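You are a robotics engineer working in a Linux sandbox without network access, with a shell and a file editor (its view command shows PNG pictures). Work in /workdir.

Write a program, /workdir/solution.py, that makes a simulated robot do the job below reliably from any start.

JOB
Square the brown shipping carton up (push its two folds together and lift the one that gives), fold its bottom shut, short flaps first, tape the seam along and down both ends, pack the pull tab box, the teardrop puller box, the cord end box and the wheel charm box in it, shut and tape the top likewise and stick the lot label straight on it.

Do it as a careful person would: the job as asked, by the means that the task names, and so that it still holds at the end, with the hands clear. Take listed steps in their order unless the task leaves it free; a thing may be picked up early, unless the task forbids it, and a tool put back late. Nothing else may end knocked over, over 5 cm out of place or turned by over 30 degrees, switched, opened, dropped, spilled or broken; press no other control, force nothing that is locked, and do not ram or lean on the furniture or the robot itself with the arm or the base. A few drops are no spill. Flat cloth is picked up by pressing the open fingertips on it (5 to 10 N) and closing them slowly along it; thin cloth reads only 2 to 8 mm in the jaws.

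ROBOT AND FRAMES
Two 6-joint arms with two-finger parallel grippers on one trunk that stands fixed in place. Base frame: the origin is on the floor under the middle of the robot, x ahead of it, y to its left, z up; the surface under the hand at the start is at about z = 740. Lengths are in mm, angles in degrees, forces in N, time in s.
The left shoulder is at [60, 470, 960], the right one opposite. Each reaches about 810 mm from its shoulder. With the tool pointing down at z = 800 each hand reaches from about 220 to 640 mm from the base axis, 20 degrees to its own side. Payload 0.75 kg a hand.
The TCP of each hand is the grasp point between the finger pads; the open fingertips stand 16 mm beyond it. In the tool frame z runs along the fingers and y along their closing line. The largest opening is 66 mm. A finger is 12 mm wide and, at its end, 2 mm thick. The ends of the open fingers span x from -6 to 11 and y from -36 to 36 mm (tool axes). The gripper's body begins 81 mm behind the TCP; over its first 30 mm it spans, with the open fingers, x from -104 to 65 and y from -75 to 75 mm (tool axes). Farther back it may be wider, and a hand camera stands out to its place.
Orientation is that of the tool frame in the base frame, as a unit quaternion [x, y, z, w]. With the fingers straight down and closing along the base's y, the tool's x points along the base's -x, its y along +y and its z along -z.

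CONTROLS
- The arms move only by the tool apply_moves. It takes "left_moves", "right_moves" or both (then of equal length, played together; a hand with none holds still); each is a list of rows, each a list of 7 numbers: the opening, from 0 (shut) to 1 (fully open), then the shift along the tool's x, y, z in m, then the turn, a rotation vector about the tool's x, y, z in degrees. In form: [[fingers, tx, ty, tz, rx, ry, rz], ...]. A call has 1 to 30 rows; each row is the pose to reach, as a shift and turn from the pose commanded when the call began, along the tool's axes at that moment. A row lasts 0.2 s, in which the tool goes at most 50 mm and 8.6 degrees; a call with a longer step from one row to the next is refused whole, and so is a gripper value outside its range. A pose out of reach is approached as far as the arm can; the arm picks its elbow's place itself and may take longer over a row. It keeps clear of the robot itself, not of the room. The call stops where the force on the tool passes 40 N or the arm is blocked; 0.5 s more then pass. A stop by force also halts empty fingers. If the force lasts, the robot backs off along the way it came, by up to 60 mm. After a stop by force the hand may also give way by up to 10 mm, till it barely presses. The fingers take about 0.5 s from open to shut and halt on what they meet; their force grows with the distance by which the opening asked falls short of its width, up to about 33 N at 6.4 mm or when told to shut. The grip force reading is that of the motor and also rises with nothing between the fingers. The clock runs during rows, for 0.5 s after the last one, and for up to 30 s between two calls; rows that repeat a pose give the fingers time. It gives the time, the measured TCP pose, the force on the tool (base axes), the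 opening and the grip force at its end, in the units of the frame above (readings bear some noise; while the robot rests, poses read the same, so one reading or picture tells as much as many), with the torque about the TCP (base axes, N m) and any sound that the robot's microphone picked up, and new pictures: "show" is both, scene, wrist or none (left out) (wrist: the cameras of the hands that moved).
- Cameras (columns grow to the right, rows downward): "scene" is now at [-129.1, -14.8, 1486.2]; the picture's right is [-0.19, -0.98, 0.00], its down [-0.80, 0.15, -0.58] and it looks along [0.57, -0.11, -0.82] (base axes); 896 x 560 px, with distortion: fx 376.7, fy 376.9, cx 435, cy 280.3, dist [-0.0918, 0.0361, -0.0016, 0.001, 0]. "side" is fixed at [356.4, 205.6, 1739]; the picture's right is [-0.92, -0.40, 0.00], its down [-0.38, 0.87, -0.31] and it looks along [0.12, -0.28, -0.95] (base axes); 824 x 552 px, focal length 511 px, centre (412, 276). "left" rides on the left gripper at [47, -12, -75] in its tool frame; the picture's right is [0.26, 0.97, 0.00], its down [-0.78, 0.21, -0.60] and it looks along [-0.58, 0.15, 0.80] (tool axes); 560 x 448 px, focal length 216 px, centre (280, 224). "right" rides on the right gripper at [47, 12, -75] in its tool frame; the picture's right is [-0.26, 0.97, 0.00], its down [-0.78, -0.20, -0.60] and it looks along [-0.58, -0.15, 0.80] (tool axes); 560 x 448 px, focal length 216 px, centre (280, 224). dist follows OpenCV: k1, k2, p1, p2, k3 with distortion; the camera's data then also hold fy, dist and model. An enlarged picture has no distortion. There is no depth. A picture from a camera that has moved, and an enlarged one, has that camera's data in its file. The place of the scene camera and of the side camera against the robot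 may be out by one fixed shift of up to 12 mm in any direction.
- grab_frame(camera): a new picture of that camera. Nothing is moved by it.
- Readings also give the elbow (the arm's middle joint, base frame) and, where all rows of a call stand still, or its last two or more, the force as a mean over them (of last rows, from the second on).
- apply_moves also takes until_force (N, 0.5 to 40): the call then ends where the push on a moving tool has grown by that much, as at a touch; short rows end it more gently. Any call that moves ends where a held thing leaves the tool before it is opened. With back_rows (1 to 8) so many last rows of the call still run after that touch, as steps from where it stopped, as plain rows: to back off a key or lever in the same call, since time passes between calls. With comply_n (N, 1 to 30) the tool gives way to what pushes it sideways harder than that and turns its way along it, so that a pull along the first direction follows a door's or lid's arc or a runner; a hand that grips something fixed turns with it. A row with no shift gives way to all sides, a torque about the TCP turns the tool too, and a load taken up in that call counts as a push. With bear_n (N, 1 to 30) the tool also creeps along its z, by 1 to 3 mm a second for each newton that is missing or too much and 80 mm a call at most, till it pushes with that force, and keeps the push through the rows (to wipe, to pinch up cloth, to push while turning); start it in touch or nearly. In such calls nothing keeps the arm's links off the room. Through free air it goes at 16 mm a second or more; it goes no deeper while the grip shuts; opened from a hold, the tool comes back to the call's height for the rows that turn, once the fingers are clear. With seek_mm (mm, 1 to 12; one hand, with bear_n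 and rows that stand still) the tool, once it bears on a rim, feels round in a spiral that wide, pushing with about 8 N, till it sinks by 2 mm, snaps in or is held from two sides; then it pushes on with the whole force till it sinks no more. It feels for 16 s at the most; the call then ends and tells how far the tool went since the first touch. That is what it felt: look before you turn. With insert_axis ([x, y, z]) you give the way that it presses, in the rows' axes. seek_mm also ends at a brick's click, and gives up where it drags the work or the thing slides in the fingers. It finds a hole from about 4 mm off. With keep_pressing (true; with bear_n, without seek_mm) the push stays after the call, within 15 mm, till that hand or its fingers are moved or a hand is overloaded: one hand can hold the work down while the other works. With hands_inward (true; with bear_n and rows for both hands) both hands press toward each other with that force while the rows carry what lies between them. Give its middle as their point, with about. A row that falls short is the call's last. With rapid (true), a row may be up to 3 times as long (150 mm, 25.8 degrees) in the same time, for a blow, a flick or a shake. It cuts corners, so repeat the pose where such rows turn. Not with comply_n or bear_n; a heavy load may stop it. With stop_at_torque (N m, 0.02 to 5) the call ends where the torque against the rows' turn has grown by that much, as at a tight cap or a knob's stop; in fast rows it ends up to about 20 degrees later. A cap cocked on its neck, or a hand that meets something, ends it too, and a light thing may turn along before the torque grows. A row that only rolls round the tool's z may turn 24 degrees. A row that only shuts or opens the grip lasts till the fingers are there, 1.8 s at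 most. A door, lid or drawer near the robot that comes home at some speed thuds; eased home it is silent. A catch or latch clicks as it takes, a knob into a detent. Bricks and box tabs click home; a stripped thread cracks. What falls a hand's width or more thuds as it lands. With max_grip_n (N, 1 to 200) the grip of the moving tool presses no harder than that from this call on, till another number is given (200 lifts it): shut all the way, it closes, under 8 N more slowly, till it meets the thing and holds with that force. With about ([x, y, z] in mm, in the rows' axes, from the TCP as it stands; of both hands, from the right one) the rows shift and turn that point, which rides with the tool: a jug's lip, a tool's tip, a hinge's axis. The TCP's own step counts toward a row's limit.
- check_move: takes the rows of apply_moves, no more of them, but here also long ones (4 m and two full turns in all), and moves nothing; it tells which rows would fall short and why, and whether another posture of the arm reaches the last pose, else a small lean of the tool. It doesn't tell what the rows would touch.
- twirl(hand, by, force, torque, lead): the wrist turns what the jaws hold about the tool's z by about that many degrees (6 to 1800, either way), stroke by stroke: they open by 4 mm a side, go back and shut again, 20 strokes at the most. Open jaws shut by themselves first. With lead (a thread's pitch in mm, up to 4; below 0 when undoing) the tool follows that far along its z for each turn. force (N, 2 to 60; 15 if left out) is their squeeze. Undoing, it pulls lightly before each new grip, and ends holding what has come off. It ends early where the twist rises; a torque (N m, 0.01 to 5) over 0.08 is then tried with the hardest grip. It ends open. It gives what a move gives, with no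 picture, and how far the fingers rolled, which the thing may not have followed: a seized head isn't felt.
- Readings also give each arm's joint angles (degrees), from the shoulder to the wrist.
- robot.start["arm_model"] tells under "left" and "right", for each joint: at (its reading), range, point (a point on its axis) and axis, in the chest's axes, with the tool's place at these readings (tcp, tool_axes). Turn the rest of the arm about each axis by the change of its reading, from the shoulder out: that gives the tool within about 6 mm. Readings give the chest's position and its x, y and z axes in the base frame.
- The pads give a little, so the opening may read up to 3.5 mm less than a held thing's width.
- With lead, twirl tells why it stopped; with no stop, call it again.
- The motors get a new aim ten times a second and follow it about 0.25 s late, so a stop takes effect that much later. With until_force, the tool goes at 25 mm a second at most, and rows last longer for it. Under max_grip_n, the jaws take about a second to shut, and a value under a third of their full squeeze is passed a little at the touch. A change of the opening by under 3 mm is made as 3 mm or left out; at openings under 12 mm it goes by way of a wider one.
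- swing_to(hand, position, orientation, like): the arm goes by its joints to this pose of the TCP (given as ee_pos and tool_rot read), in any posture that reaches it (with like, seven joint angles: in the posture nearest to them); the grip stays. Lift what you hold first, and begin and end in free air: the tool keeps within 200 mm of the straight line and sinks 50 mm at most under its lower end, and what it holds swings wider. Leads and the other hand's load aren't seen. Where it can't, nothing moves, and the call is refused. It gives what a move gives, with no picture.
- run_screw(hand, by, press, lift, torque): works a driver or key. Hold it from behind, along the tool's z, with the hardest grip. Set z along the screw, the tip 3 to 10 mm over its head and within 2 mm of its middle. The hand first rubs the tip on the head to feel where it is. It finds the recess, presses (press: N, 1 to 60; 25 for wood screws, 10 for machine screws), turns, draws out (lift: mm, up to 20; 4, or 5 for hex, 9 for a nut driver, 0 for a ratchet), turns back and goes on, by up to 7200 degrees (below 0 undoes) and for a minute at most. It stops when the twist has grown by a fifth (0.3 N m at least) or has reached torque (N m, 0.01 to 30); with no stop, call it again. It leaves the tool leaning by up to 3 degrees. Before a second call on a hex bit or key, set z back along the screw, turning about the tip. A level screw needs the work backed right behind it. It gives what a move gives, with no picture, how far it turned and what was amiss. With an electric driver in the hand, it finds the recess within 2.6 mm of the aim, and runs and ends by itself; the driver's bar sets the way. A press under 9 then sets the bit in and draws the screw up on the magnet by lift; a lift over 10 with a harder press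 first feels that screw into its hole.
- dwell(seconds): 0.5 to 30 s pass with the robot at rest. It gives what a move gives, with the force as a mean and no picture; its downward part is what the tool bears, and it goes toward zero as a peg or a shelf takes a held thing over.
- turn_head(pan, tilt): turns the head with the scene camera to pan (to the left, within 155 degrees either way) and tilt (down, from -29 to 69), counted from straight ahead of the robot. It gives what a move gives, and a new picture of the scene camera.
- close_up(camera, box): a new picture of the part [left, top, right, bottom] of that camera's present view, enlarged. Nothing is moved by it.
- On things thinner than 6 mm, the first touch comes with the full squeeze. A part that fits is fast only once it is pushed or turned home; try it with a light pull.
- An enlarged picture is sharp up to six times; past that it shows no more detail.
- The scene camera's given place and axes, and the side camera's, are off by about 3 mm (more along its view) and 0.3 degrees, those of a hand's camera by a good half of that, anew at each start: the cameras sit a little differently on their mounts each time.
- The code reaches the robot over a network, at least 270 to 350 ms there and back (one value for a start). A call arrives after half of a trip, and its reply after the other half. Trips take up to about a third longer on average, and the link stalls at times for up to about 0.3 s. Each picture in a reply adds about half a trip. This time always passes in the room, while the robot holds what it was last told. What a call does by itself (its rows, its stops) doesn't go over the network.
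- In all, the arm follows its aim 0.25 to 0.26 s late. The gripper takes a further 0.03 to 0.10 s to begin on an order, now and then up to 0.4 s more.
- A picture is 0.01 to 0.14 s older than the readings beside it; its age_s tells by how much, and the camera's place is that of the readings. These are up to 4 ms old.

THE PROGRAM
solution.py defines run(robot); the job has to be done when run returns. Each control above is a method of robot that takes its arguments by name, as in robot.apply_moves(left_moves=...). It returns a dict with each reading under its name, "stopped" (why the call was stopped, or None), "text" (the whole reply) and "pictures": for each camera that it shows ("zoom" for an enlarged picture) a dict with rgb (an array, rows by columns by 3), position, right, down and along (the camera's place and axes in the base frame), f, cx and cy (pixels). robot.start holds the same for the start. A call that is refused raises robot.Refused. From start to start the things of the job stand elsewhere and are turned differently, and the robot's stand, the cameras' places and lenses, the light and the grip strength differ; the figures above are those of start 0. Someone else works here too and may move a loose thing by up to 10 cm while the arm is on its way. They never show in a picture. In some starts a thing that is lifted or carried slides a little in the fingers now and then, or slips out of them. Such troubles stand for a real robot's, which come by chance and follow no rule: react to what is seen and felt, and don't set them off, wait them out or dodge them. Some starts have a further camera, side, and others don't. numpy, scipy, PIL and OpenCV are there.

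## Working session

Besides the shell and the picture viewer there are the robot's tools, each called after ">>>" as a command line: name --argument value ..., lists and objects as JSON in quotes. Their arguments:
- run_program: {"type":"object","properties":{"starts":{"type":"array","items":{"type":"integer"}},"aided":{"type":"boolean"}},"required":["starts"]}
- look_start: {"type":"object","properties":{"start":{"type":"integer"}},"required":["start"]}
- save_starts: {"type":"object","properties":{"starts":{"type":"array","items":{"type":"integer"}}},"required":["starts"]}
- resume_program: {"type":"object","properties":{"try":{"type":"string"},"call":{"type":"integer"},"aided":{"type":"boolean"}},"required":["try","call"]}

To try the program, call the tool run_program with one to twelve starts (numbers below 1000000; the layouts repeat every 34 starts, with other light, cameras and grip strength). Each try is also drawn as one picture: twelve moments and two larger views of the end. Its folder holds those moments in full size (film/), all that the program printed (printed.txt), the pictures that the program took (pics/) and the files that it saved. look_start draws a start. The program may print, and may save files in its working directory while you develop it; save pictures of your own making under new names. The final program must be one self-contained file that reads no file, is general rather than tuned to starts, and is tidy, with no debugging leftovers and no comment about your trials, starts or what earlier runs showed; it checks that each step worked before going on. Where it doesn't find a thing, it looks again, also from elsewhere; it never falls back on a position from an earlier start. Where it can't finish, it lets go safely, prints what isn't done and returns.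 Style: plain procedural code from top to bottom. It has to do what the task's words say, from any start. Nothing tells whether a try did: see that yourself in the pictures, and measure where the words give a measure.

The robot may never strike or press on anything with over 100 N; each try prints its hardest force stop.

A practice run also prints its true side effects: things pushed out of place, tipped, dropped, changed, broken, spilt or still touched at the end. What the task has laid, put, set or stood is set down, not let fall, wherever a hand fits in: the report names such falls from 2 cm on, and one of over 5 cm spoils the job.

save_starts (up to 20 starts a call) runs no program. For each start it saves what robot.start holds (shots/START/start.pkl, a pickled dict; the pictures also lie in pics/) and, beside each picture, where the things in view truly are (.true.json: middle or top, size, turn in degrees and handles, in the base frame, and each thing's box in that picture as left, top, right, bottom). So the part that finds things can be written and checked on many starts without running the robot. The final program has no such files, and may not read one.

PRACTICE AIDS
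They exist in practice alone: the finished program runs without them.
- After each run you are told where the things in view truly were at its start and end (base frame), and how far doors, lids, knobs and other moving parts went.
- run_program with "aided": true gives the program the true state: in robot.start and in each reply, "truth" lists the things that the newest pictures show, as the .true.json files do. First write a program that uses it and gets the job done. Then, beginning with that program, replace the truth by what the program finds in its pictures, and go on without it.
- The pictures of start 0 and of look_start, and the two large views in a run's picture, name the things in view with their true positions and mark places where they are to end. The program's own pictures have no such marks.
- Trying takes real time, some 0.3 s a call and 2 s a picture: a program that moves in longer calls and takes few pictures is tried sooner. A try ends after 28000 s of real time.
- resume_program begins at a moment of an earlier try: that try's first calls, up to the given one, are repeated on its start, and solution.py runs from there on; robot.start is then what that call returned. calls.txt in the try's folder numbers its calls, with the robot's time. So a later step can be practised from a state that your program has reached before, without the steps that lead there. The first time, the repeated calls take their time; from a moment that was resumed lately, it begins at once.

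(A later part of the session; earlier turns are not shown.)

```bash
cd /workdir; cat dev/vision.py dev/find.py
```

```text
# ---------------------------------------------------------------- pictures

eyes = {}


def mount_eye(camera, picture):
    """Notes a camera's lens and its place: on its hand, or in the base frame for the scene camera."""
    p, R = arm[camera]['read'] if camera in arm else (np.zeros(3), np.eye(3))
    eyes[camera] = dict(camera=camera, position=R.T @ (vec(picture['position']) - p), f=picture['f'],
                        axes=R.T @ np.column_stack([picture[k] for k in ('right', 'down', 'along')]),
                        centre=vec(picture['cx'], picture['cy']), size=vec(picture['rgb'].shape[1::-1]))


def project(view, points):
    local = (vec(points) - view['position']) @ view['axes']
    return local[:, :2] / np.maximum(local[:, 2:], 20) * view['f'] + view['centre']


def sample(view, image, points):
    """What an image of this view holds where these points show."""
    columns, rows = np.clip(project(view, points).astype(int), 0, vec(image.shape[::-1]).astype(int) - 1).T
    return image[rows, columns]


def cast(view, pixels, z):
    """Where the lines of sight through these pixels meet the level z."""
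    rays = np.column_stack([(pixels - view['centre']) / view['f'], np.ones(len(pixels))]) @ view['axes'].T
    return view['position'] + rays * ((z - view['position'][2]) / np.minimum(rays[:, 2], -.01))[:, None]


def look(camera, points, margin=25):
    """An enlarged picture round these points (margin in mm), with its hues and the camera's true pose."""
    view = dict(eyes[camera])
    if camera in arm:
        p, R = arm[camera]['at'], arm[camera]['facing']
        view.update(position=p + R @ view['position'], axes=R @ view['axes'])
    pixels = project(view, points)
    margin *= view['f'] / np.linalg.norm(np.mean(points, 0) - view['position'])
    box = np.r_[np.clip(pixels.min(0) - margin, 0, view['size'] - 40), np.clip(pixels.max(0) + margin, 40, view['size'])]
    return develop(view, bot.close_up(camera=camera, box=[int(v) for v in box])['pictures']['zoom'])


def develop(view, picture):
    rgb = cv2.GaussianBlur(picture['rgb'].astype(np.float32), (0, 0), 1) + 4
    r, g, b = np.moveaxis(rgb, 2, 0)
    view.update(f=picture['f'], centre=vec(picture['cx'], picture['cy']), red=np.log(r / g), warm=np.log(g / b),
                light=rgb.mean(2), brown=r - b, white=np.log(b))
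    view['rgb'] = picture['rgb']  # dbg
    return view


def hue(view, name):
    """The pixels that show card (taped or not), or one of the plain colours."""
    red, warm, light = view['red'], view['warm'], view['light']
    return {'card': (red > .04) & (red < .6) & (warm > .2) & (red < warm + .05) & (light > 35),
            'orange': (red > .2) & (warm > .62) & (red < warm - .2),
            'yellow': (red > -.08) & (red < .27) & (warm > .72),
            'green': (red < -.4) & (warm > .2),
            'red': (red > .55) & (warm < .5),
            'pink': (red > .2) & (red > warm + .1) & (light > 22),
            'grey': (np.abs(red + .07) < .1) & (np.abs(warm - .07) < .13) & (light > 60)}[name]


def morph(mask, how, size):
    return cv2.morphologyEx(mask.astype(np.uint8), how, cv2.getStructuringElement(cv2.MORPH_ELLIPSE, (int(size) | 1,) * 2)) > 0


def block(xs, ys, zs):
    return vec([(x, y, z) for x in xs for y in ys for z in zs])


def disc(x, y, radius, zs):
    return vec([(x + radius * cosd(a), y + radius * sind(a), z) for a in range(0, 360, 15) for z in zs])


def at(pose, points):
    """Points shifted and turned by a pose (x, y, yaw)."""
    return vec(points) @ rz(pose[2]).T + [pose[0], pose[1], 0]


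def placed(pose, parts):
    return [at(pose, part) for part in parts]


def cover(view, parts):
    """The pixels that these convex parts would cover."""
    mask = np.zeros(view['light'].shape, np.uint8)
    for part in parts:
        cv2.fillConvexPoly(mask, cv2.convexHull(np.clip(project(view, part), -5000, 5000).astype(np.int32)), 1)
    return mask > 0


def outlines(mask, least=150):
    """The outlines of a mask's patches, largest first."""
    tidy = morph(morph(mask, cv2.MORPH_OPEN, 3), cv2.MORPH_CLOSE, 5)
    found = cv2.findContours(tidy.astype(np.uint8), cv2.RETR_EXTERNAL, cv2.CHAIN_APPROX_NONE)[0]
    return [c[:, 0] for c in sorted(found, key=cv2.contourArea, reverse=True) if cv2.contourArea(c) > least]


def patches(view, mask, z):
    """The mask's patches as rectangles on the level z: (x, y, yaw of the long side, length, width)."""
    found = []
    for line in outlines(mask):
        centre, sides, yaw = cv2.minAreaRect(cast(view, line + .5, z)[:, :2].astype(np.float32))
        found.append(vec(*centre, yaw + 90 * (sides[0] < sides[1]), max(sides), min(sides)))
    return found


def rim(view, mask, parts):
    """Edge pixels of the mask's patches that lie mostly on these parts, without those next to the dark robot."""
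    expected = cover(view, parts)
    found = [np.zeros((0, 2), int)]
    if (mask & expected).sum() > 200:
        hidden = morph(~mask & (view['light'] < .62 * np.median(view['light'][mask & expected])), cv2.MORPH_OPEN, 13)
        hidden = morph(hidden, cv2.MORPH_DILATE, 11)
        hidden[:3], hidden[-3:], hidden[:, :3], hidden[:, -3:] = True, True, True, True
        for line in outlines(mask):
            patch = cv2.fillPoly(np.zeros(mask.shape, np.uint8), [line], 1) > 0
            if (patch & expected).sum() > .35 * min(patch.sum(), expected.sum()):
                found.append(line[~hidden[line[:, 1], line[:, 0]]])
    return np.vstack(found)[::4] + .5


def gaps(view, edge, parts):
    """How far (about in mm) each edge pixel lies outside the silhouette of these convex parts."""
    each = []
    for part in parts:
        pixels = project(view, part)
        hull = pixels[cv2.convexHull(pixels.astype(np.float32), returnPoints=False)[:, 0]]
        normal = (np.roll(hull, -1, 0) - hull)[:, ::-1] * [1, -1]
        normal /= np.linalg.norm(normal, axis=1, keepdims=True) + 1e-9
        each.append((edge @ normal.T - (hull * normal).sum(1)).max(1))
    return (np.min(each, 0) + .5) * np.linalg.norm(parts[0][0] - view['position']) / view['f']


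def fit(misses, guess, spread, scales=(20, 12, 12, 8, 6, 4, 3, 2, 2, 1.5, 1, 1, 1, 1)):
    """Least squares that heeds outliers less and less, and stays within about spread of the guess."""
    x, spread = vec(guess), vec(spread)
    for scale in scales:
        r = misses(x)
        J = np.column_stack([(misses(x + d) - r) * 1000 for d in np.eye(len(x)) / 1000])
        weight = .12 / (scale ** 2 + r ** 2)
        x = x - np.linalg.solve(J.T @ (J * weight[:, None]) + np.diag(spread ** -2), J.T @ (weight * r) + (x - guess) / spread ** 2)
    return x


def overhead(view, image, pose, z, radius, scale):
    """The image as seen from above on the level z: a square round the pose, with its columns along the pose's x."""
    lens = vec([view['f'], 0, view['centre'][0] - .5], [0, view['f'], view['centre'][1] - .5], [0, 0, 1])
    plane = np.column_stack([scale * rz(pose[2])[:, :2], at(pose, [-radius, -radius, z]) - view['position']])
    return cv2.warpPerspective(image.astype(np.float32), lens @ view['axes'].T @ plane, (int(2 * radius / scale) + 1,) * 2,
                               flags=cv2.INTER_LINEAR | cv2.WARP_INVERSE_MAP, borderMode=cv2.BORDER_REPLICATE)


def bright_rectangle(view, image, size, z, near, reach, scale, yaws):
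    """The pose within reach at which a level rectangle is brighter than its surroundings on all four sides, and how clearly."""
    soft = cv2.GaussianBlur(image.astype(np.float32), (0, 0), max(scale, 1) * view['f'] / np.linalg.norm(vec(*near[:2], z) - view['position']))
    a, b = np.round(vec(size) / 2 / scale).astype(int)
    rim_width = max(a, b) + 2
    radius = reach + rim_width * scale
    best = None, -1
    for yaw in yaws:
        dy, dx = np.gradient(overhead(view, soft, (*near[:2], yaw), z, radius, scale), scale)
        steep = np.hypot(dx, dy) + .02 / scale
        ends, sides = cv2.blur(dx / steep, (1, 2 * b - 3)), cv2.blur(dy / steep, (2 * a - 3, 1))
        edges = vec([np.roll(ends, a, 1), -np.roll(ends, -a, 1), np.roll(sides, b, 0), -np.roll(sides, -b, 0)])
        score = (edges.min(0) + edges.mean(0) / 2)[rim_width:-rim_width, rim_width:-rim_width] / 1.5
        j, i = np.unravel_index(score.argmax(), score.shape)
        if score[j, i] > best[1]:
            best = vec(*at((*near[:2], yaw), [i * scale - reach, j * scale - reach, 0])[:2], yaw), score[j, i]
    return best


# ---------------------------------------------------------------- finding things

BOXES = {'pull tab box': 'yellow', 'teardrop puller box': 'green', 'cord end box': None, 'wheel charm box': 'red'}
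BOX_HEIGHT, LABEL_LEVEL = 34, 815
RESTS = {'left': vec(240, 520, 1040), 'right': vec(240, -520, 1040)}

# The flat carton: x across its folds, y to the left; its upper layer bulges a little.
FLAT_CARTON = [np.column_stack([part[:, :2], np.interp(part[:, 1], [-260, -40, 110], [751.2, 752, 744.2])]) for part in (
    block((-45.5, 45.5), (-260.7, -40, 110.5), [0]), block((-117.2, 117.2), (-257.3, -40, 106), [0]),
    block((-120.7, 120.7), (-257.3, -43), [0]))] + [block((-120.7, 120.7), (-107, 106), [743.6])]

# The red parts of the tape gun, x from its handle to its roller.
GUN_HUB, GUN_HANDLE = disc(37.5, 9, 36.5, [793]), block((-150, -22), (-28.3, -8.6), (754, 781))

seen = {}
site = {}


def square(near, reach):
    return block((near[0] - reach, near[0] + reach), (near[1] - reach, near[1] + reach), (TABLE, TABLE + 60))


def upper_side(yaw):
    return (yaw + 90) % 180 - 90


def card(view, parts):
    """The pixels of bare card, without the table's tint beside it."""
    mask = hue(view, 'card') & (view['warm'] < .62)
    inside = mask & cover(view, parts)
    return mask & (view['brown'] > .55 * np.median(view['brown'][inside])) if inside.any() else mask


def outline_pose(view, mask, parts_at, guess, spread):
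    """The pose that puts the silhouette of parts_at(pose) on the mask's edge, and the share of the edge that agrees."""
    edge = rim(view, mask, parts_at(guess))
    if len(edge) < 30:
        return guess, 0
    pose = fit(lambda x: gaps(view, edge, parts_at(x)), guess, spread)
    return pose, np.mean(np.abs(gaps(view, edge, parts_at(pose))) < 2.5)


def shifted(pose, x, y):
    return vec(*at(pose, [x, y, 0])[:2], pose[2])


def spot_flat_carton(view, near, reach):
    solid = morph(morph(hue(view, 'card') & (view['warm'] < .62), cv2.MORPH_CLOSE, 5), cv2.MORPH_OPEN, view['f'] / 25)
    guesses = [shifted((x, y, upper_side(yaw + 90)), 0, 75) for x, y, yaw, length, width in patches(view, solid, TABLE + 8)
               if 320 < length < 470 and 200 < width < 330]
    for guess in guesses + [near] * (len(near) == 3):
        mask = card(view, placed(guess, FLAT_CARTON))
        pose, share = outline_pose(view, mask, lambda x: placed(x, FLAT_CARTON), guess, [50, 50, 20])
        if share > .5:
            return pose


def spot_gun(view, near, reach):
    red = hue(view, 'red')
    found = patches(view, red, TABLE + 45)
    guesses = [shifted((*hub[:2], np.degrees(np.arctan2(*(hub - handle)[1::-1])) - 12), -38, -9)
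               for hub in found if 55 < hub[4] <= hub[3] < 100
               for handle in found if 90 < handle[3] < 190 and handle[4] < 65 and 100 < np.linalg.norm(handle[:2] - hub[:2]) < 165]
    for guess in guesses + [near] * (len(near) == 3):
        pose, share = outline_pose(view, red, lambda x: placed(x, [GUN_HUB, GUN_HANDLE]), guess, [30, 30, 15])
        if share > .5:
            return pose


def spot_rectangle(view, size, z, near, reach, yaws):
    pose, clear = bright_rectangle(view, view['white'], size, z, near, reach, 2, yaws)
    if clear > .4:
        pose, clear = bright_rectangle(view, view['white'], size, z, pose, 5, .5, pose[2] + np.arange(-4, 4.1, .5))
        return pose if clear > .4 else None


def spot_label(view, near, reach):
    return spot_rectangle(view, (114, 76), LABEL_LEVEL, near, reach, range(-60, 61, 4))


def spot_box(view, near, reach, colour):
    """A coloured box is told by its colour and placed by its label; the white one by its top or its label."""
    if colour:
        tries = [((77, 39), patch, 24) for patch in patches(view, hue(view, colour), TABLE + 22)
                 if 70 < patch[3] < 140 and 40 < patch[4] < 110]
    else:
        tries = [((90, 52), near, reach), ((77, 39), near, reach)]
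        coloured = [cv2.convexHull(line) for other in filter(None, BOXES.values()) for line in outlines(hue(view, other))]
        cv2.fillPoly(view['white'], [hull for hull in coloured if len(view['white']) ** 2 / 4 > cv2.contourArea(hull)], 3.5)
        stroke = 4 * view['f'] / np.linalg.norm(vec(*near[:2], TABLE) - view['position'])
        view['white'] = cv2.morphologyEx(view['white'], cv2.MORPH_CLOSE, np.ones((int(stroke) | 1,) * 2))
    for size, place, reach in tries:
        pose = spot_rectangle(view, size, TABLE + BOX_HEIGHT, place, reach, range(0, 180, 4))
        if pose is not None:
            return pose


# For each thing: how to spot it, its radius, and the middle and reach of the part of the table where it belongs.
THINGS = {'flat carton': (spot_flat_carton, 290, (450, -150), 200), 'tape gun': (spot_gun, 190, (480, -500), 200),
          'label': (spot_label, 80, (600, 120), 240),
          **{name: (partial(spot_box, colour=colour), 65, (420, 200), 300) for name, colour in BOXES.items()}}


def rest(*hands):
    hands = [h for h in hands if np.linalg.norm(aim(h) - RESTS[h]) > 30]
    if hands:
        move(**{h: [to(vec(*aim(h)[:2], max(aim(h)[2], 1000)))] for h in hands})
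        move(**{h: via(h, RESTS[h], DOWN) for h in hands})


def gaze(h, p, target, roll=0):
    """Way points that take a hand to p with its camera on the target."""
    return via(h, p, axes(target - p, np.cross(UP, p - arm[h]['shoulder'])) @ rz(roll) @ ry(22)) + [to()]


def glance(name, camera, near):
    """The pose of a thing in a close view of the place near, or None."""
    spot, radius = THINGS[name][:2]
    return None if near is None else spot(look(camera, square(near, radius), 10), near, 16)


def find(name, hand=None):
    """The pose (x, y, yaw) of a thing on the table: where it was, elsewhere, with the arms out of the way, or from a hand."""
    spot, radius, home, reach = THINGS[name]
    free = [h for h in HANDS if not arm[h]['holds'] and not arm[h]['push'].any()]

    def still(camera):
        pose = glance(name, camera, seen.get(name))
        return pose if pose is not None and moved(seen[name], pose) < 15 else None

    def anywhere(camera):
        return glance(name, camera, spot(look(camera, square(home, reach + radius / 2), 0), home, reach))

    def sightings():
        yield from map(still, [hand, 'scene'] if hand else ['scene'])
        note('search', name)
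        rest(*free)
        yield still('scene')
        yield anywhere('scene')
        for h in sorted(free, key=lambda h: abs(RESTS[h][1] - home[1])):
            go(h, gaze(h, (RESTS[h] + vec(*home, 1060)) / 2, vec(*home, TABLE)))
            pose = anywhere(h)
            rest(h)
            yield pose

    for pose in sightings():
        if pose is not None:
            seen[name] = pose
            return pose
    raise Trouble(f'the {name} was not found')


def moved(was, now):
    """About how far, in mm, a thing has moved between two poses."""
    return np.hypot(np.linalg.norm(now[:2] - was[:2]), upper_side(now[2] - was[2]))


def hover(name, h, place_over, g=1):
    """Takes a hand to place_over(pose of a thing), until the thing is seen to stay there. Gives its pose."""
    pose, stayed = find(name), False
    for _ in range(4):
        p, R = place_over(pose)
        level = max(aim(h)[2], p[2] + 40)
        go(h, to(vec(*aim(h)[:2], level)))
        go(h, via(h, vec(*p[:2], min(level, max(p[2] + 40, 950))), R, g) + [to(p), to()])
        if not stayed:
            was, pose = pose, find(name, h)
            stayed = moved(was, pose) < 12
        if stayed and np.linalg.norm(aim(h) - p) < 1:
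            return pose
    raise Trouble(f'the {name} does not stay in its place')


def see_carton(parts_at, spread, *guesses):
    """The opened carton's pose and shape from its silhouette: near one of the guesses, or else all round the best."""
    view = look('scene', np.vstack([part for guess in guesses for part in parts_at(guess)]), 120)
    mask = hue(view, 'card')
    edge = rim(view, mask, [part for guess in guesses for part in parts_at(guess)])

    def fitted(start):
        near = edge[np.abs(gaps(view, edge, parts_at(start))) < 30]
        shape = fit(lambda x: gaps(view, near, parts_at(x)), start, spread, (12, 8, 6, 4, 3, 2, 2, 1.5, 1.5, 1.5))
        whole = len(outlines(cover(view, parts_at(start)))[0]) / 4
        return np.sum(np.abs(gaps(view, edge, parts_at(shape))) < 2.5) / whole, shape, start

    support, shape, guess = max(map(fitted, guesses), key=lambda found: found[0])
    if support < .5:
        others = [fitted(guess + np.r_[shift, 0]) for shift in block(*[range(-80, 81, 40)] * 2, (-18, 0, 18))]
        support, shape, _ = max([(support + .1, shape, guess)] + others, key=lambda found: found[0])
    noteview('carton', view, mask, parts_at(shape), shape, support, guess)
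    require(support > .4, 'the carton does not look as it should')
    return shape


def table_edges():
    """The x of the table's front edge and the y of its left edge."""
    view = look('scene', block((170, 750), (-400, 620), [TABLE]), 0)
    top = overhead(view, np.log(view['light']), (450, 150, 0), TABLE, 450, 3)
    ahead = np.percentile(top[:210, :140], 85, axis=0)
    front = 3 * np.flatnonzero((ahead < np.median(ahead[-30:]) - .4) | (np.arange(140) < 73))[-1] + 3
    bare = overhead(view, (view['warm'] < .3) & (view['light'] > 55), (450, 150, 0), TABLE, 450, 3)
    return front, 310 + 3 * np.r_[bare[204:274, front // 3 + 20:front // 3 + 110].mean(1) < .4, True].argmax()


# ---------------------------------------------------------------- calibration

# Places and rolls from which each hand's camera views the flat carton.
VIEWS = {'left': [(280, 70, 990, 20), (380, 30, 940, 30), (440, 30, 940, 50), (460, 80, 930, -40), (340, 170, 910, -50),
                  (410, 100, 990, -130), (450, 30, 1020, -160)],
         'right': [(280, -480, 950, -40), (440, -340, 1010, -110), (330, -300, 990, -110), (370, -260, 970, -30),
                   (400, -340, 920, 60), (410, -280, 930, 90), (380, -360, 980, 140)]}

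# Unknowns: the carton's pose; each camera's shift and turn on its mount; each arm's joint offsets and shift.
UNKNOWNS = {'scene': slice(3, 9), 'left': slice(9, 24), 'right': slice(24, 39)}
SPREADS = np.r_[[50] * 3, [7] * 3, [.3] * 3, ([1.7] * 3 + [.17] * 3 + [3] * 6 + [6] * 3) * 2]


def sighting(camera, pose):
    """The flat carton's edge in a new picture, and the arm's readings with it."""
    parts = placed(pose, FLAT_CARTON)
    view = look(camera, at(pose, block((-122, 122), (-260, 110), [TABLE + 6])), 50)
    shot = dict(camera=camera, f=view['f'], centre=view['centre'], edge=rim(view, card(view, parts), parts))
    if camera in arm:
        shot.update(read=arm[camera]['read'], q=vec(latest[camera + '_joint angles'])[JOINTS])
    return shot


def sighting_gaps(shots, x):
    parts, each = placed(x[:3], FLAT_CARTON), []
    for shot in shots:
        camera, error = shot['camera'], x[UNKNOWNS[shot['camera']]]
        p, R = np.zeros(3), np.eye(3)
        if camera in arm:
            (p0, R0, _, _), (p1, R1, _, _) = forward(camera, shot['q']), forward(camera, shot['q'] + error[6:12])
            p, R = shot['read'][0] + p1 - p0 + error[12:], R1 @ R0.T @ shot['read'][1]
        view = dict(shot, position=p + R @ (eyes[camera]['position'] + error[:3]), axes=R @ rot(error[3:6]) @ eyes[camera]['axes'])
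        each.append(gaps(view, shot['edge'], parts))
    return each


def calibrate():
    """Brings both arms and all cameras into one frame by viewing the flat carton from many sides."""
    for _ in range(3):
        pose = find('flat carton')
        shots = [sighting('scene', pose)]
        for places in zip(*VIEWS.values()):
            move(*[gaze(h, vec(place[:3]), at(pose, [0, -75, TABLE]), place[3]) for h, place in zip(HANDS, places)])
            shots += [sighting(h, pose) for h in HANDS]
        rest(*HANDS)
        if moved(pose, find('flat carton')) > 2:
            continue
        shots = [shot for shot in shots if len(shot['edge']) > 30]
        x = fit(lambda x: np.concatenate(sighting_gaps(shots, x)), np.r_[pose, np.zeros(36)], SPREADS,
                (20, 12, 12, 8, 6, 4, 3, 2, 2, 1.5) + (1,) * 10)
        good = [shot['camera'] for shot, gap in zip(shots, sighting_gaps(shots, x)) if np.median(np.abs(gap)) < 1.5]
        note('calibrated', x, [np.median(np.abs(gap)) for gap in sighting_gaps(shots, x)])
        if 'scene' in good and all(good.count(h) >= 5 for h in HANDS):
            break
    else:
        raise Trouble('the arms and cameras could not be calibrated')
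    for camera, eye in eyes.items():
        error = x[UNKNOWNS[camera]]
        eye.update(position=eye['position'] + error[:3], axes=rot(error[3:6]) @ eye['axes'])
        if camera in arm:
            arm[camera].update(offset=error[6:12], shift=error[12:])
    take_readings(dict(latest))
    for h in HANDS:
        restart(h)
    seen['flat carton'] = x[:3]
```

```bash
cd /workdir; cat dev/dbg.py; cat b.sh r.sh k.sh l.sh; ls runs | tail -30
```

```text
# ---- debugging aids
import builtins, json
from PIL import Image
np.set_printoptions(precision=1, suppress=True, linewidth=200)
T = {}
MEM = {}; WARN=[0]
def print(*a):
    if bot is not None and hasattr(bot, 'apply_moves'): builtins.print(*a, file=open('out.txt', 'a'))
    else: builtins.print(*a)
def rep(h, tag='', J=0):
    a = arm[h]
    print(f"{tag} t={latest['time']:.0f} {h[0]} aim {aim(h)} err {point(h)-aim(h)} rot {rotvec(a['facing']@a['R'].T)} F {a['force']} w {a['width']}" + (f" J {a['angles']}" if J else ''))
def dproj(c, P):
    d = np.atleast_2d(vec(P)) - c['position']; x = d@c['right']/(d@c['along']); y = d@c['down']/(d@c['along'])
    if c.get('dist') is not None:
        k1, k2, p1, p2, k3 = c['dist']; r2 = x*x+y*y; k = 1+r2*(k1+r2*(k2+r2*k3))
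        x, y = x*k+2*p1*x*y+p2*(r2+2*x*x), y*k+p1*(r2+2*y*y)+2*p2*x*y
    return np.column_stack([c['cx']+c['f']*x, c['cy']+c.get('fy', c['f'])*y])
def dsave(p, name):
    Image.fromarray(p['rgb']).save(name+'.png')
    json.dump({k: (np.asarray(v).tolist()) for k, v in p.items() if k != 'rgb'}, open(name+'.json', 'w'))
def snap(cam, name, P=None, size=300):
    c = p = bot.grab_frame(camera=cam)['pictures'][cam]
    if P is not None:
        u, v = dproj(c, P)[0]; H, W = c['rgb'].shape[:2]; hw = min(W/2, c['f']*size/2/np.linalg.norm(vec(P)-c['position'])); hh = hw*H/W
        u = np.clip(u, hw, W-hw); v = np.clip(v, hh, H-hh)
        p = bot.close_up(camera=cam, box=[int(u-hw), int(v-hh), int(u+hw), int(v+hh)])['pictures']['zoom']
    dsave(p, name); return p
def tru(*names, cams=('scene', 'side')):
    T.clear()
    for c in cams:
        if c=='side' and not MEM.get('side'): continue
        for t in bot.grab_frame(camera=c).get('truth') or []: T[t['name'].replace('brown shipping carton', 'C')] = t
    for n, t in T.items():
        if any(k in n for k in names): print('   ', n, {k: v for k, v in t.items() if k in ('centre', 'top', 'yaw', 'tilt', 'now', 'foot_top_z')})
    return T
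def angs(tag='', cams=('side',)):
    tru(cams=cams)
    print('  ', tag, ' '.join(f"{''.join(w[0] for w in n.split()[1:])}={t['now']:.0f}" for n, t in sorted(T.items()) if 'now' in t and abs(t['now']) > 1.5), '|', ' '.join(f"{n} {t.get('centre', t.get('top'))} y{t['yaw']} t{t.get('tilt')}" for n, t in T.items() if n in ('C', 'C inside')))
def flat_truth():
    t = tru()['C inside']; C = rz(t['yaw']+90); c = vec(t['top'][0], t['top'][1], 0)+C@vec(40, 0, 0)
    return C, (lambda x, y, z: c+C@vec(x, y, z))
import pickle, zlib, base64
SKIP=[None]
def resume(robot):
    global bot
    STATE=min(STATES,key=lambda s:abs(s['time']-robot.start['time'])); st=pickle.loads(zlib.decompress(base64.b64decode(STATE['blob'])))
    bot=robot; arm.update(st['arm']); eyes.update(st['eyes']); seen.update(st['seen']); site.update(st['site']); carton.update(st['carton']); gun.update(st['gun']); MEM.update(st['mem']); MEM['aided']='truth' in robot.start; SKIP[0]=STATE['name']
    if carton: carton.setdefault('bent',{})
    take_readings(robot.start)
def mark(name):
    take_readings(bot.dwell(seconds=.5))
    blob=base64.b64encode(zlib.compress(pickle.dumps(dict(arm=arm,eyes=eyes,seen=seen,site=site,carton=carton,gun=gun,mem=MEM)))).decode()
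    open('marks.txt', 'a').write(name+' '+json.dumps(dict(time=latest['time'],name=name,blob=blob))+'\n')
class Done(Exception): pass
def stage(name):
    if SKIP[0] is not None:
        if SKIP[0]!=name: return False
        SKIP[0]=None
    elif name==globals().get('UNTIL'): raise Done
    else: mark(name)
    note('--',name); return True


def others(cams=('side','scene')):
    tru(cams=cams)
    for n,t in T.items():
        if not n.startswith('C ') and not n.endswith('box') and 'label' not in n and 'leaflet' not in n: print('     ',n,{k:v for k,v in t.items() if k not in('name','box')})
def gun_true(zguess):
    """true gun pose (origin, axes) from truth"""
    g=tru()['red tape gun']; c=vec(g['centre']); d=unit(vec(g['handles'][0])-c)
    u=unit(UP-d*(UP@d)); v=np.cross(d,u); al=np.clip(cosd(g['tilt'])/u[2],-1,1)
    z=max((al*u+s*np.sqrt(1-al*al)*v for s in(1,-1)),key=lambda z:z@zguess)
    a=np.degrees(np.arctan2(-17.5,-93.7)); x=rot(-a*z)@d
    return c,np.column_stack([x,np.cross(z,x),z])
ROLLER=vec(141.5,-50.5,0)
def gun_calib():
    a=arm['right']; c,G=gun_true(-a['facing'][:,2])
    a['contact']=a['facing'].T@(c+G@ROLLER-a['at']); Q=(G@DOWN).T@a['facing']
    print('  gun roller in hand',a['contact'],'rot',rotvec(Q),'true roller',c+G@ROLLER); return Q
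def carton_true():
    """centre and axes (x along length left->right wall, y front->back wall, z bottom->top) of the erected carton"""
    tru(); X=Z=None; pts=[]
    A=lambda n,k='axis': vec(T[n][k])
    print('   T',{n[2:]:(t.get('pivot'),t.get('axis'),t.get('now')) for n,t in T.items() if n.startswith('C ') and 'pivot' in t}, T.get('C'), T.get('C inside'))
def carton_pose(show=True):
    """true centre and axes of the squared carton: X toward the left wall, Y toward the back wall, Z toward its top"""
    tru(); rows=[];
    loc={'left bottom flap':(-112,0,-42),'right bottom flap':(112,0,-42),'left top flap':(-112,0,42),'right top flap':(112,0,42),'front bottom flap':(0,-76,-46),'back bottom flap':(0,77,-46),'front top flap':(0,-76,46),'back top flap':(0,77,46)}
    A=[];B=[]
    for n,l in loc.items():
        if 'C '+n in T: A.append(l); B.append(T['C '+n]['pivot'])
    for n,l in {'C':(0,-76,0),'C back wall':(0,77,0),'C left wall':(-112,0,0),'C right wall':(112,0,0)}.items():
        if n in T: A.append(l); B.append(T[n]['centre'])
    if len(A)<3 or np.linalg.matrix_rank(vec(A)-A[0],5)<2: return vec(*carton['centre'][:2],0),rz(carton['yaw']+90)
    A=vec(A)*[-1,1,1];B=vec(B); r,e=Rotation.align_vectors(B-B.mean(0),A-A.mean(0)); F=r.as_matrix(); c=B.mean(0)-F@A.mean(0)
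    if show: builtins.print('   carton',c,'X',np.round(F[:,0],2).tolist(),'Z',np.round(F[:,2],2).tolist(),f'n{len(A)} e{e/len(A)**.5:.1f}',' '.join(f"{''.join(w[0] for w in n.split()[1:])}={t['now']:.0f}" for n, t in sorted(T.items()) if 'now' in t and abs(t['now']) > 1.5),file=open('out.txt','a'))
    return c,F
_take=take_readings
def take_readings(reply):
    for l in reply.get('text','').split('\n'):
        if l and not l.startswith(('time:','left_','right_','chest','head','left joints allow','right joints allow','picture','truth')) and 'stops so far' not in l: print('   >>',l[:260])
    return _take(reply)
_command_for=command_for
def command_for(h,p,R,push):
    r=_command_for(h,p,R,push); q=arm[h]['q']; lo,hi=arm[h]['range']
    if (q[2]<30 or (q-lo).min()<3 or (hi-q).min()<3) and latest['time']!=WARN[0]: WARN[0]=latest['time']; print('   !! limit',h,p,q)
    return r

def kframe(show=True):
    """work frame of the standing carton: s along the seam (leftward), c across (away), z true height"""
    c,F=carton_pose(show); s=F[:,0]*np.sign(F[1,0]); s=unit([s[0],s[1],0]); K=np.column_stack([s,np.cross(s,UP),UP])
    return K,(lambda *v: vec(c[0],c[1],0)+K@vec(*v))
DRY=False; EXPECT=None
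def expect(c,X,Z):
    global EXPECT
    EXPECT=vec(c),np.column_stack([unit(X),np.cross(unit(Z),unit(X)),unit(Z)])
AIDED=[True]
def check(tag):
    if DRY or not MEM['aided']: return
    c,F=carton_pose(False); K=np.column_stack([carton['s'],carton['c'],UP]); sx=F[:,0]*np.sign(F[:,0]@carton['s'])
    d=K.T@(c-carton['centre']); fl=' '.join(f"{''.join(w[0] for w in n.split()[1:])}={t['now']:.0f}" for n, t in sorted(T.items()) if 'now' in t and abs(t['now']) > 1.5 and n.split()[1:]!=['back','wall'])
    x=''
    if arm['right']['load']>2 and 'red tape gun' in T:
        g,G=gun_true(-arm['right']['facing'][:,2]); x=f"roller {K.T@(g+G@ROLLER-vec(c[0],c[1],0))} a {np.degrees(np.arctan2(-G[2,0],-G[:,0]@K[:,0])):.0f}"
    print(f"{tag:9s} t={latest['time']:.0f} d {d} yaw {np.degrees(np.arctan2(-sx[0],sx[1]))-carton['yaw']:.1f} tilt {np.degrees(np.arccos(np.abs(F[2]).max())):.0f} {fl} | L {K.T@(point('left')-aim('left'))} R {K.T@(point('right')-aim('right'))}",x)
MARKS=()
def see():
    c,F=carton_pose(False); sx=F[:,0]*np.sign(F[1,0]); return stand_at(c,np.degrees(np.arctan2(-sx[0],sx[1])))
def note(*a): print(f"[{latest['time']:.0f}]",*[np.round(x,1) if isinstance(x,(float,np.floating)) else np.round(vec(x),1) if isinstance(x,(list,tuple)) else x for x in a])
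NV=[0]
def noteview(tag,view,mask,parts,pose,share,guess=None):
    if tag=='carton' and MEM.get('aided'): tru(); view['truth']=dict(T,guess=guess,pose=pose,parts=parts)
    NV[0]+=1; name=f'{tag}{NV[0]:02d}'; note(name,pose,'share %.2f'%share); im=view['rgb'].copy(); e=rim(view,mask,parts)
    if len(e):
        for p,g in zip(e,gaps(view,e,parts)): cv2.circle(im,tuple(map(int,p)),2,(0,255,0) if abs(g)<2.5 else (255,0,255) if g>0 else (0,0,255),-1)
    Image.fromarray(im).save(name+'.png'); keepview(name,view)
def keepview(name,view):
    import pickle; pickle.dump({**{k:view[k] for k in('camera','position','axes','f','centre')},'png':cv2.imencode('.png',view['rgb'])[1],'truth':dict(view.get('truth',{}))},open(name+'.pkl','wb'))
def flat_report(tag,goal=None):
    if DRY or not MEM['aided']: return
    tru(cams=('scene',)); t=T.get('C'); w=T['C left wall']['now'] if 'C left wall' in T else 180-T['C back wall']['now'] if 'C back wall' in T else None
    note(tag,'true',t and (t['centre'],t['yaw']+90,t.get('tilt')).__repr__(),'wall',w,'goal',goal,'L',point('left')-aim('left'),'R',point('right')-aim('right'))
def box_report(tag,name,*poses):
    if DRY or not MEM['aided']: return
    tru(cams=('left','scene')); t=T.get(name); a=arm['left']
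    if not t: return note(tag,name,'unseen')
    x=[vec(*(p[:2]-t['centre'][:2]),upper_side(p[2]-t['yaw'])) for p in poses]
    if a['holds']: x+=['in hand',a['facing'].T@(vec(t['centre'])-point('left')),'tilt',t.get('tilt'),'w',a['width']]
    note(tag,name[:5],*x)
def gun_report():
    if DRY or not MEM['aided']: return
    a=arm['right']; tru(cams=('scene','right'))
    if 'red tape gun' not in T: return
    c,G=gun_true(-a['facing'][:,2]); note('  gun true roller',a['facing'].T@(c+G@ROLLER-a['at']),'rot',rotvec(a['facing'].T@G@DOWN),'seen',in_hand(ROLLER_ON_GUN,gun['slip']))
def label_report(tag):
    if DRY or not MEM['aided']: return
    tru(cams=('scene','left')); K=np.column_stack([carton['s'],carton['c'],UP]); t=T.get('lot label')
    if t: note(tag,K.T@(vec(t['centre'])-carton['centre']),'yaw',upper_side(t['yaw']-carton['yaw']),t['tilt'],t['foot_top_z'],'w',arm['left']['width'])
import traceback
_send=send
def send(rows,*a,**o):
    w=' '.join(f'{f.name}:{f.lineno}' for f in traceback.extract_stack() if f.filename==send.__code__.co_filename and f.name not in('run','job','both','go','move','send','attempt','<module>'))
    try: return _send(rows,*a,**o)
    finally:
        if not DRY: open('log.txt','a').write(f"{latest['time']:.0f} {w} "+' | '.join(f"{h[0]} {aim(h).round()} e{point(h)-aim(h)} r{rotvec(arm[h]['facing']@arm[h]['R'].T).round()} F{arm[h]['force'].round()} w{arm[h]['width']} q{arm[h]['angles'].round()}" for h in rows).replace('. ',' ').replace('.]',']').replace('  ',' ').replace('  ',' ').replace('[ ','[')+'\n')
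# ---- end of aids
#!/bin/bash
# b.sh files... : build solution.py from core + dbg + given dev files
cd /workdir; f=""; for x in "$@"; do f="$f dev/$x.py"; done; cat dev/core.py dev/dbg.py $f > solution.py; python3 -m py_compile solution.py
#!/bin/bash
# r.sh [UNTIL=stage] run:mark ... : build solution.py for resumes at these marks; prints the call numbers
cd /workdir
python3 - "$@" > dev/_state.py <<'P'
import sys,glob,json
S=[]
for a in sys.argv[1:]:
    if '=' in a: print('%s=%r'%tuple(a.split('='))); continue
    run,mk=a.split(':'); d=sorted(glob.glob(f'/workdir/runs/{run}*'),key=len)[0]
    L=[l for l in open(d+'/marks.txt') if l.split()[0]==mk][-1]; st=json.loads(L.split(' ',1)[1]); S.append(st)
    print(d.split('/')[-1],[l.strip() for l in open(d+'/calls.txt') if 'dwell' in l and abs(float(l.split()[1])-st['time'])<.6],file=sys.stderr)
print('STATES=%r'%S)
P
./b.sh _state vision find steps prep m2
#!/bin/bash
# k.sh run from [to]
./l.sh "$@" | sed -E 's/ (bbf|fbf|lbf|rbf)=90//g; s/ (btf|ftf|ltf|rtf)=90//g; s/ \| L \[[^]]*\]//'
#!/bin/bash
# l.sh run from to : out.txt between two stage names, compact
sed -n "/-- $2/,/-- ${3:-zzz}/p" /workdir/runs/$1/out.txt | grep -v -e 'hover' -e ' above' -e '^  *[-0-9]' -e calibr -e '\] carton[0-9]' | sed -e 's/  */ /g' -e 's/\[ /[/g' -e 's/ 8[0-9][0-9]\.[0-9]*\] yaw/] yaw/' -e 's/ 7[0-9][0-9]\.[0-9]*\] yaw/] yaw/' -e 's/ tilt 0//' -e 's/ [lr]w=[89][0-9]//g' -e 's/; the commanded.*//' -e 's/(the readings.*//' | cut -c1-${CUT:-170}
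075_start18
075_start27
075_start29
075_start6
075_start9
076_start18
077_start18
078_start6
079_start27
080_start35
080_start39
080_start40
080_start43
080_start44
080_start49
080_start52
080_start54
081_start35
082_start49
083_start35
084_start35
085_start35
086_start35
086_start39
086_start40
086_start43
086_start44
086_start49
086_start52
086_start54
```

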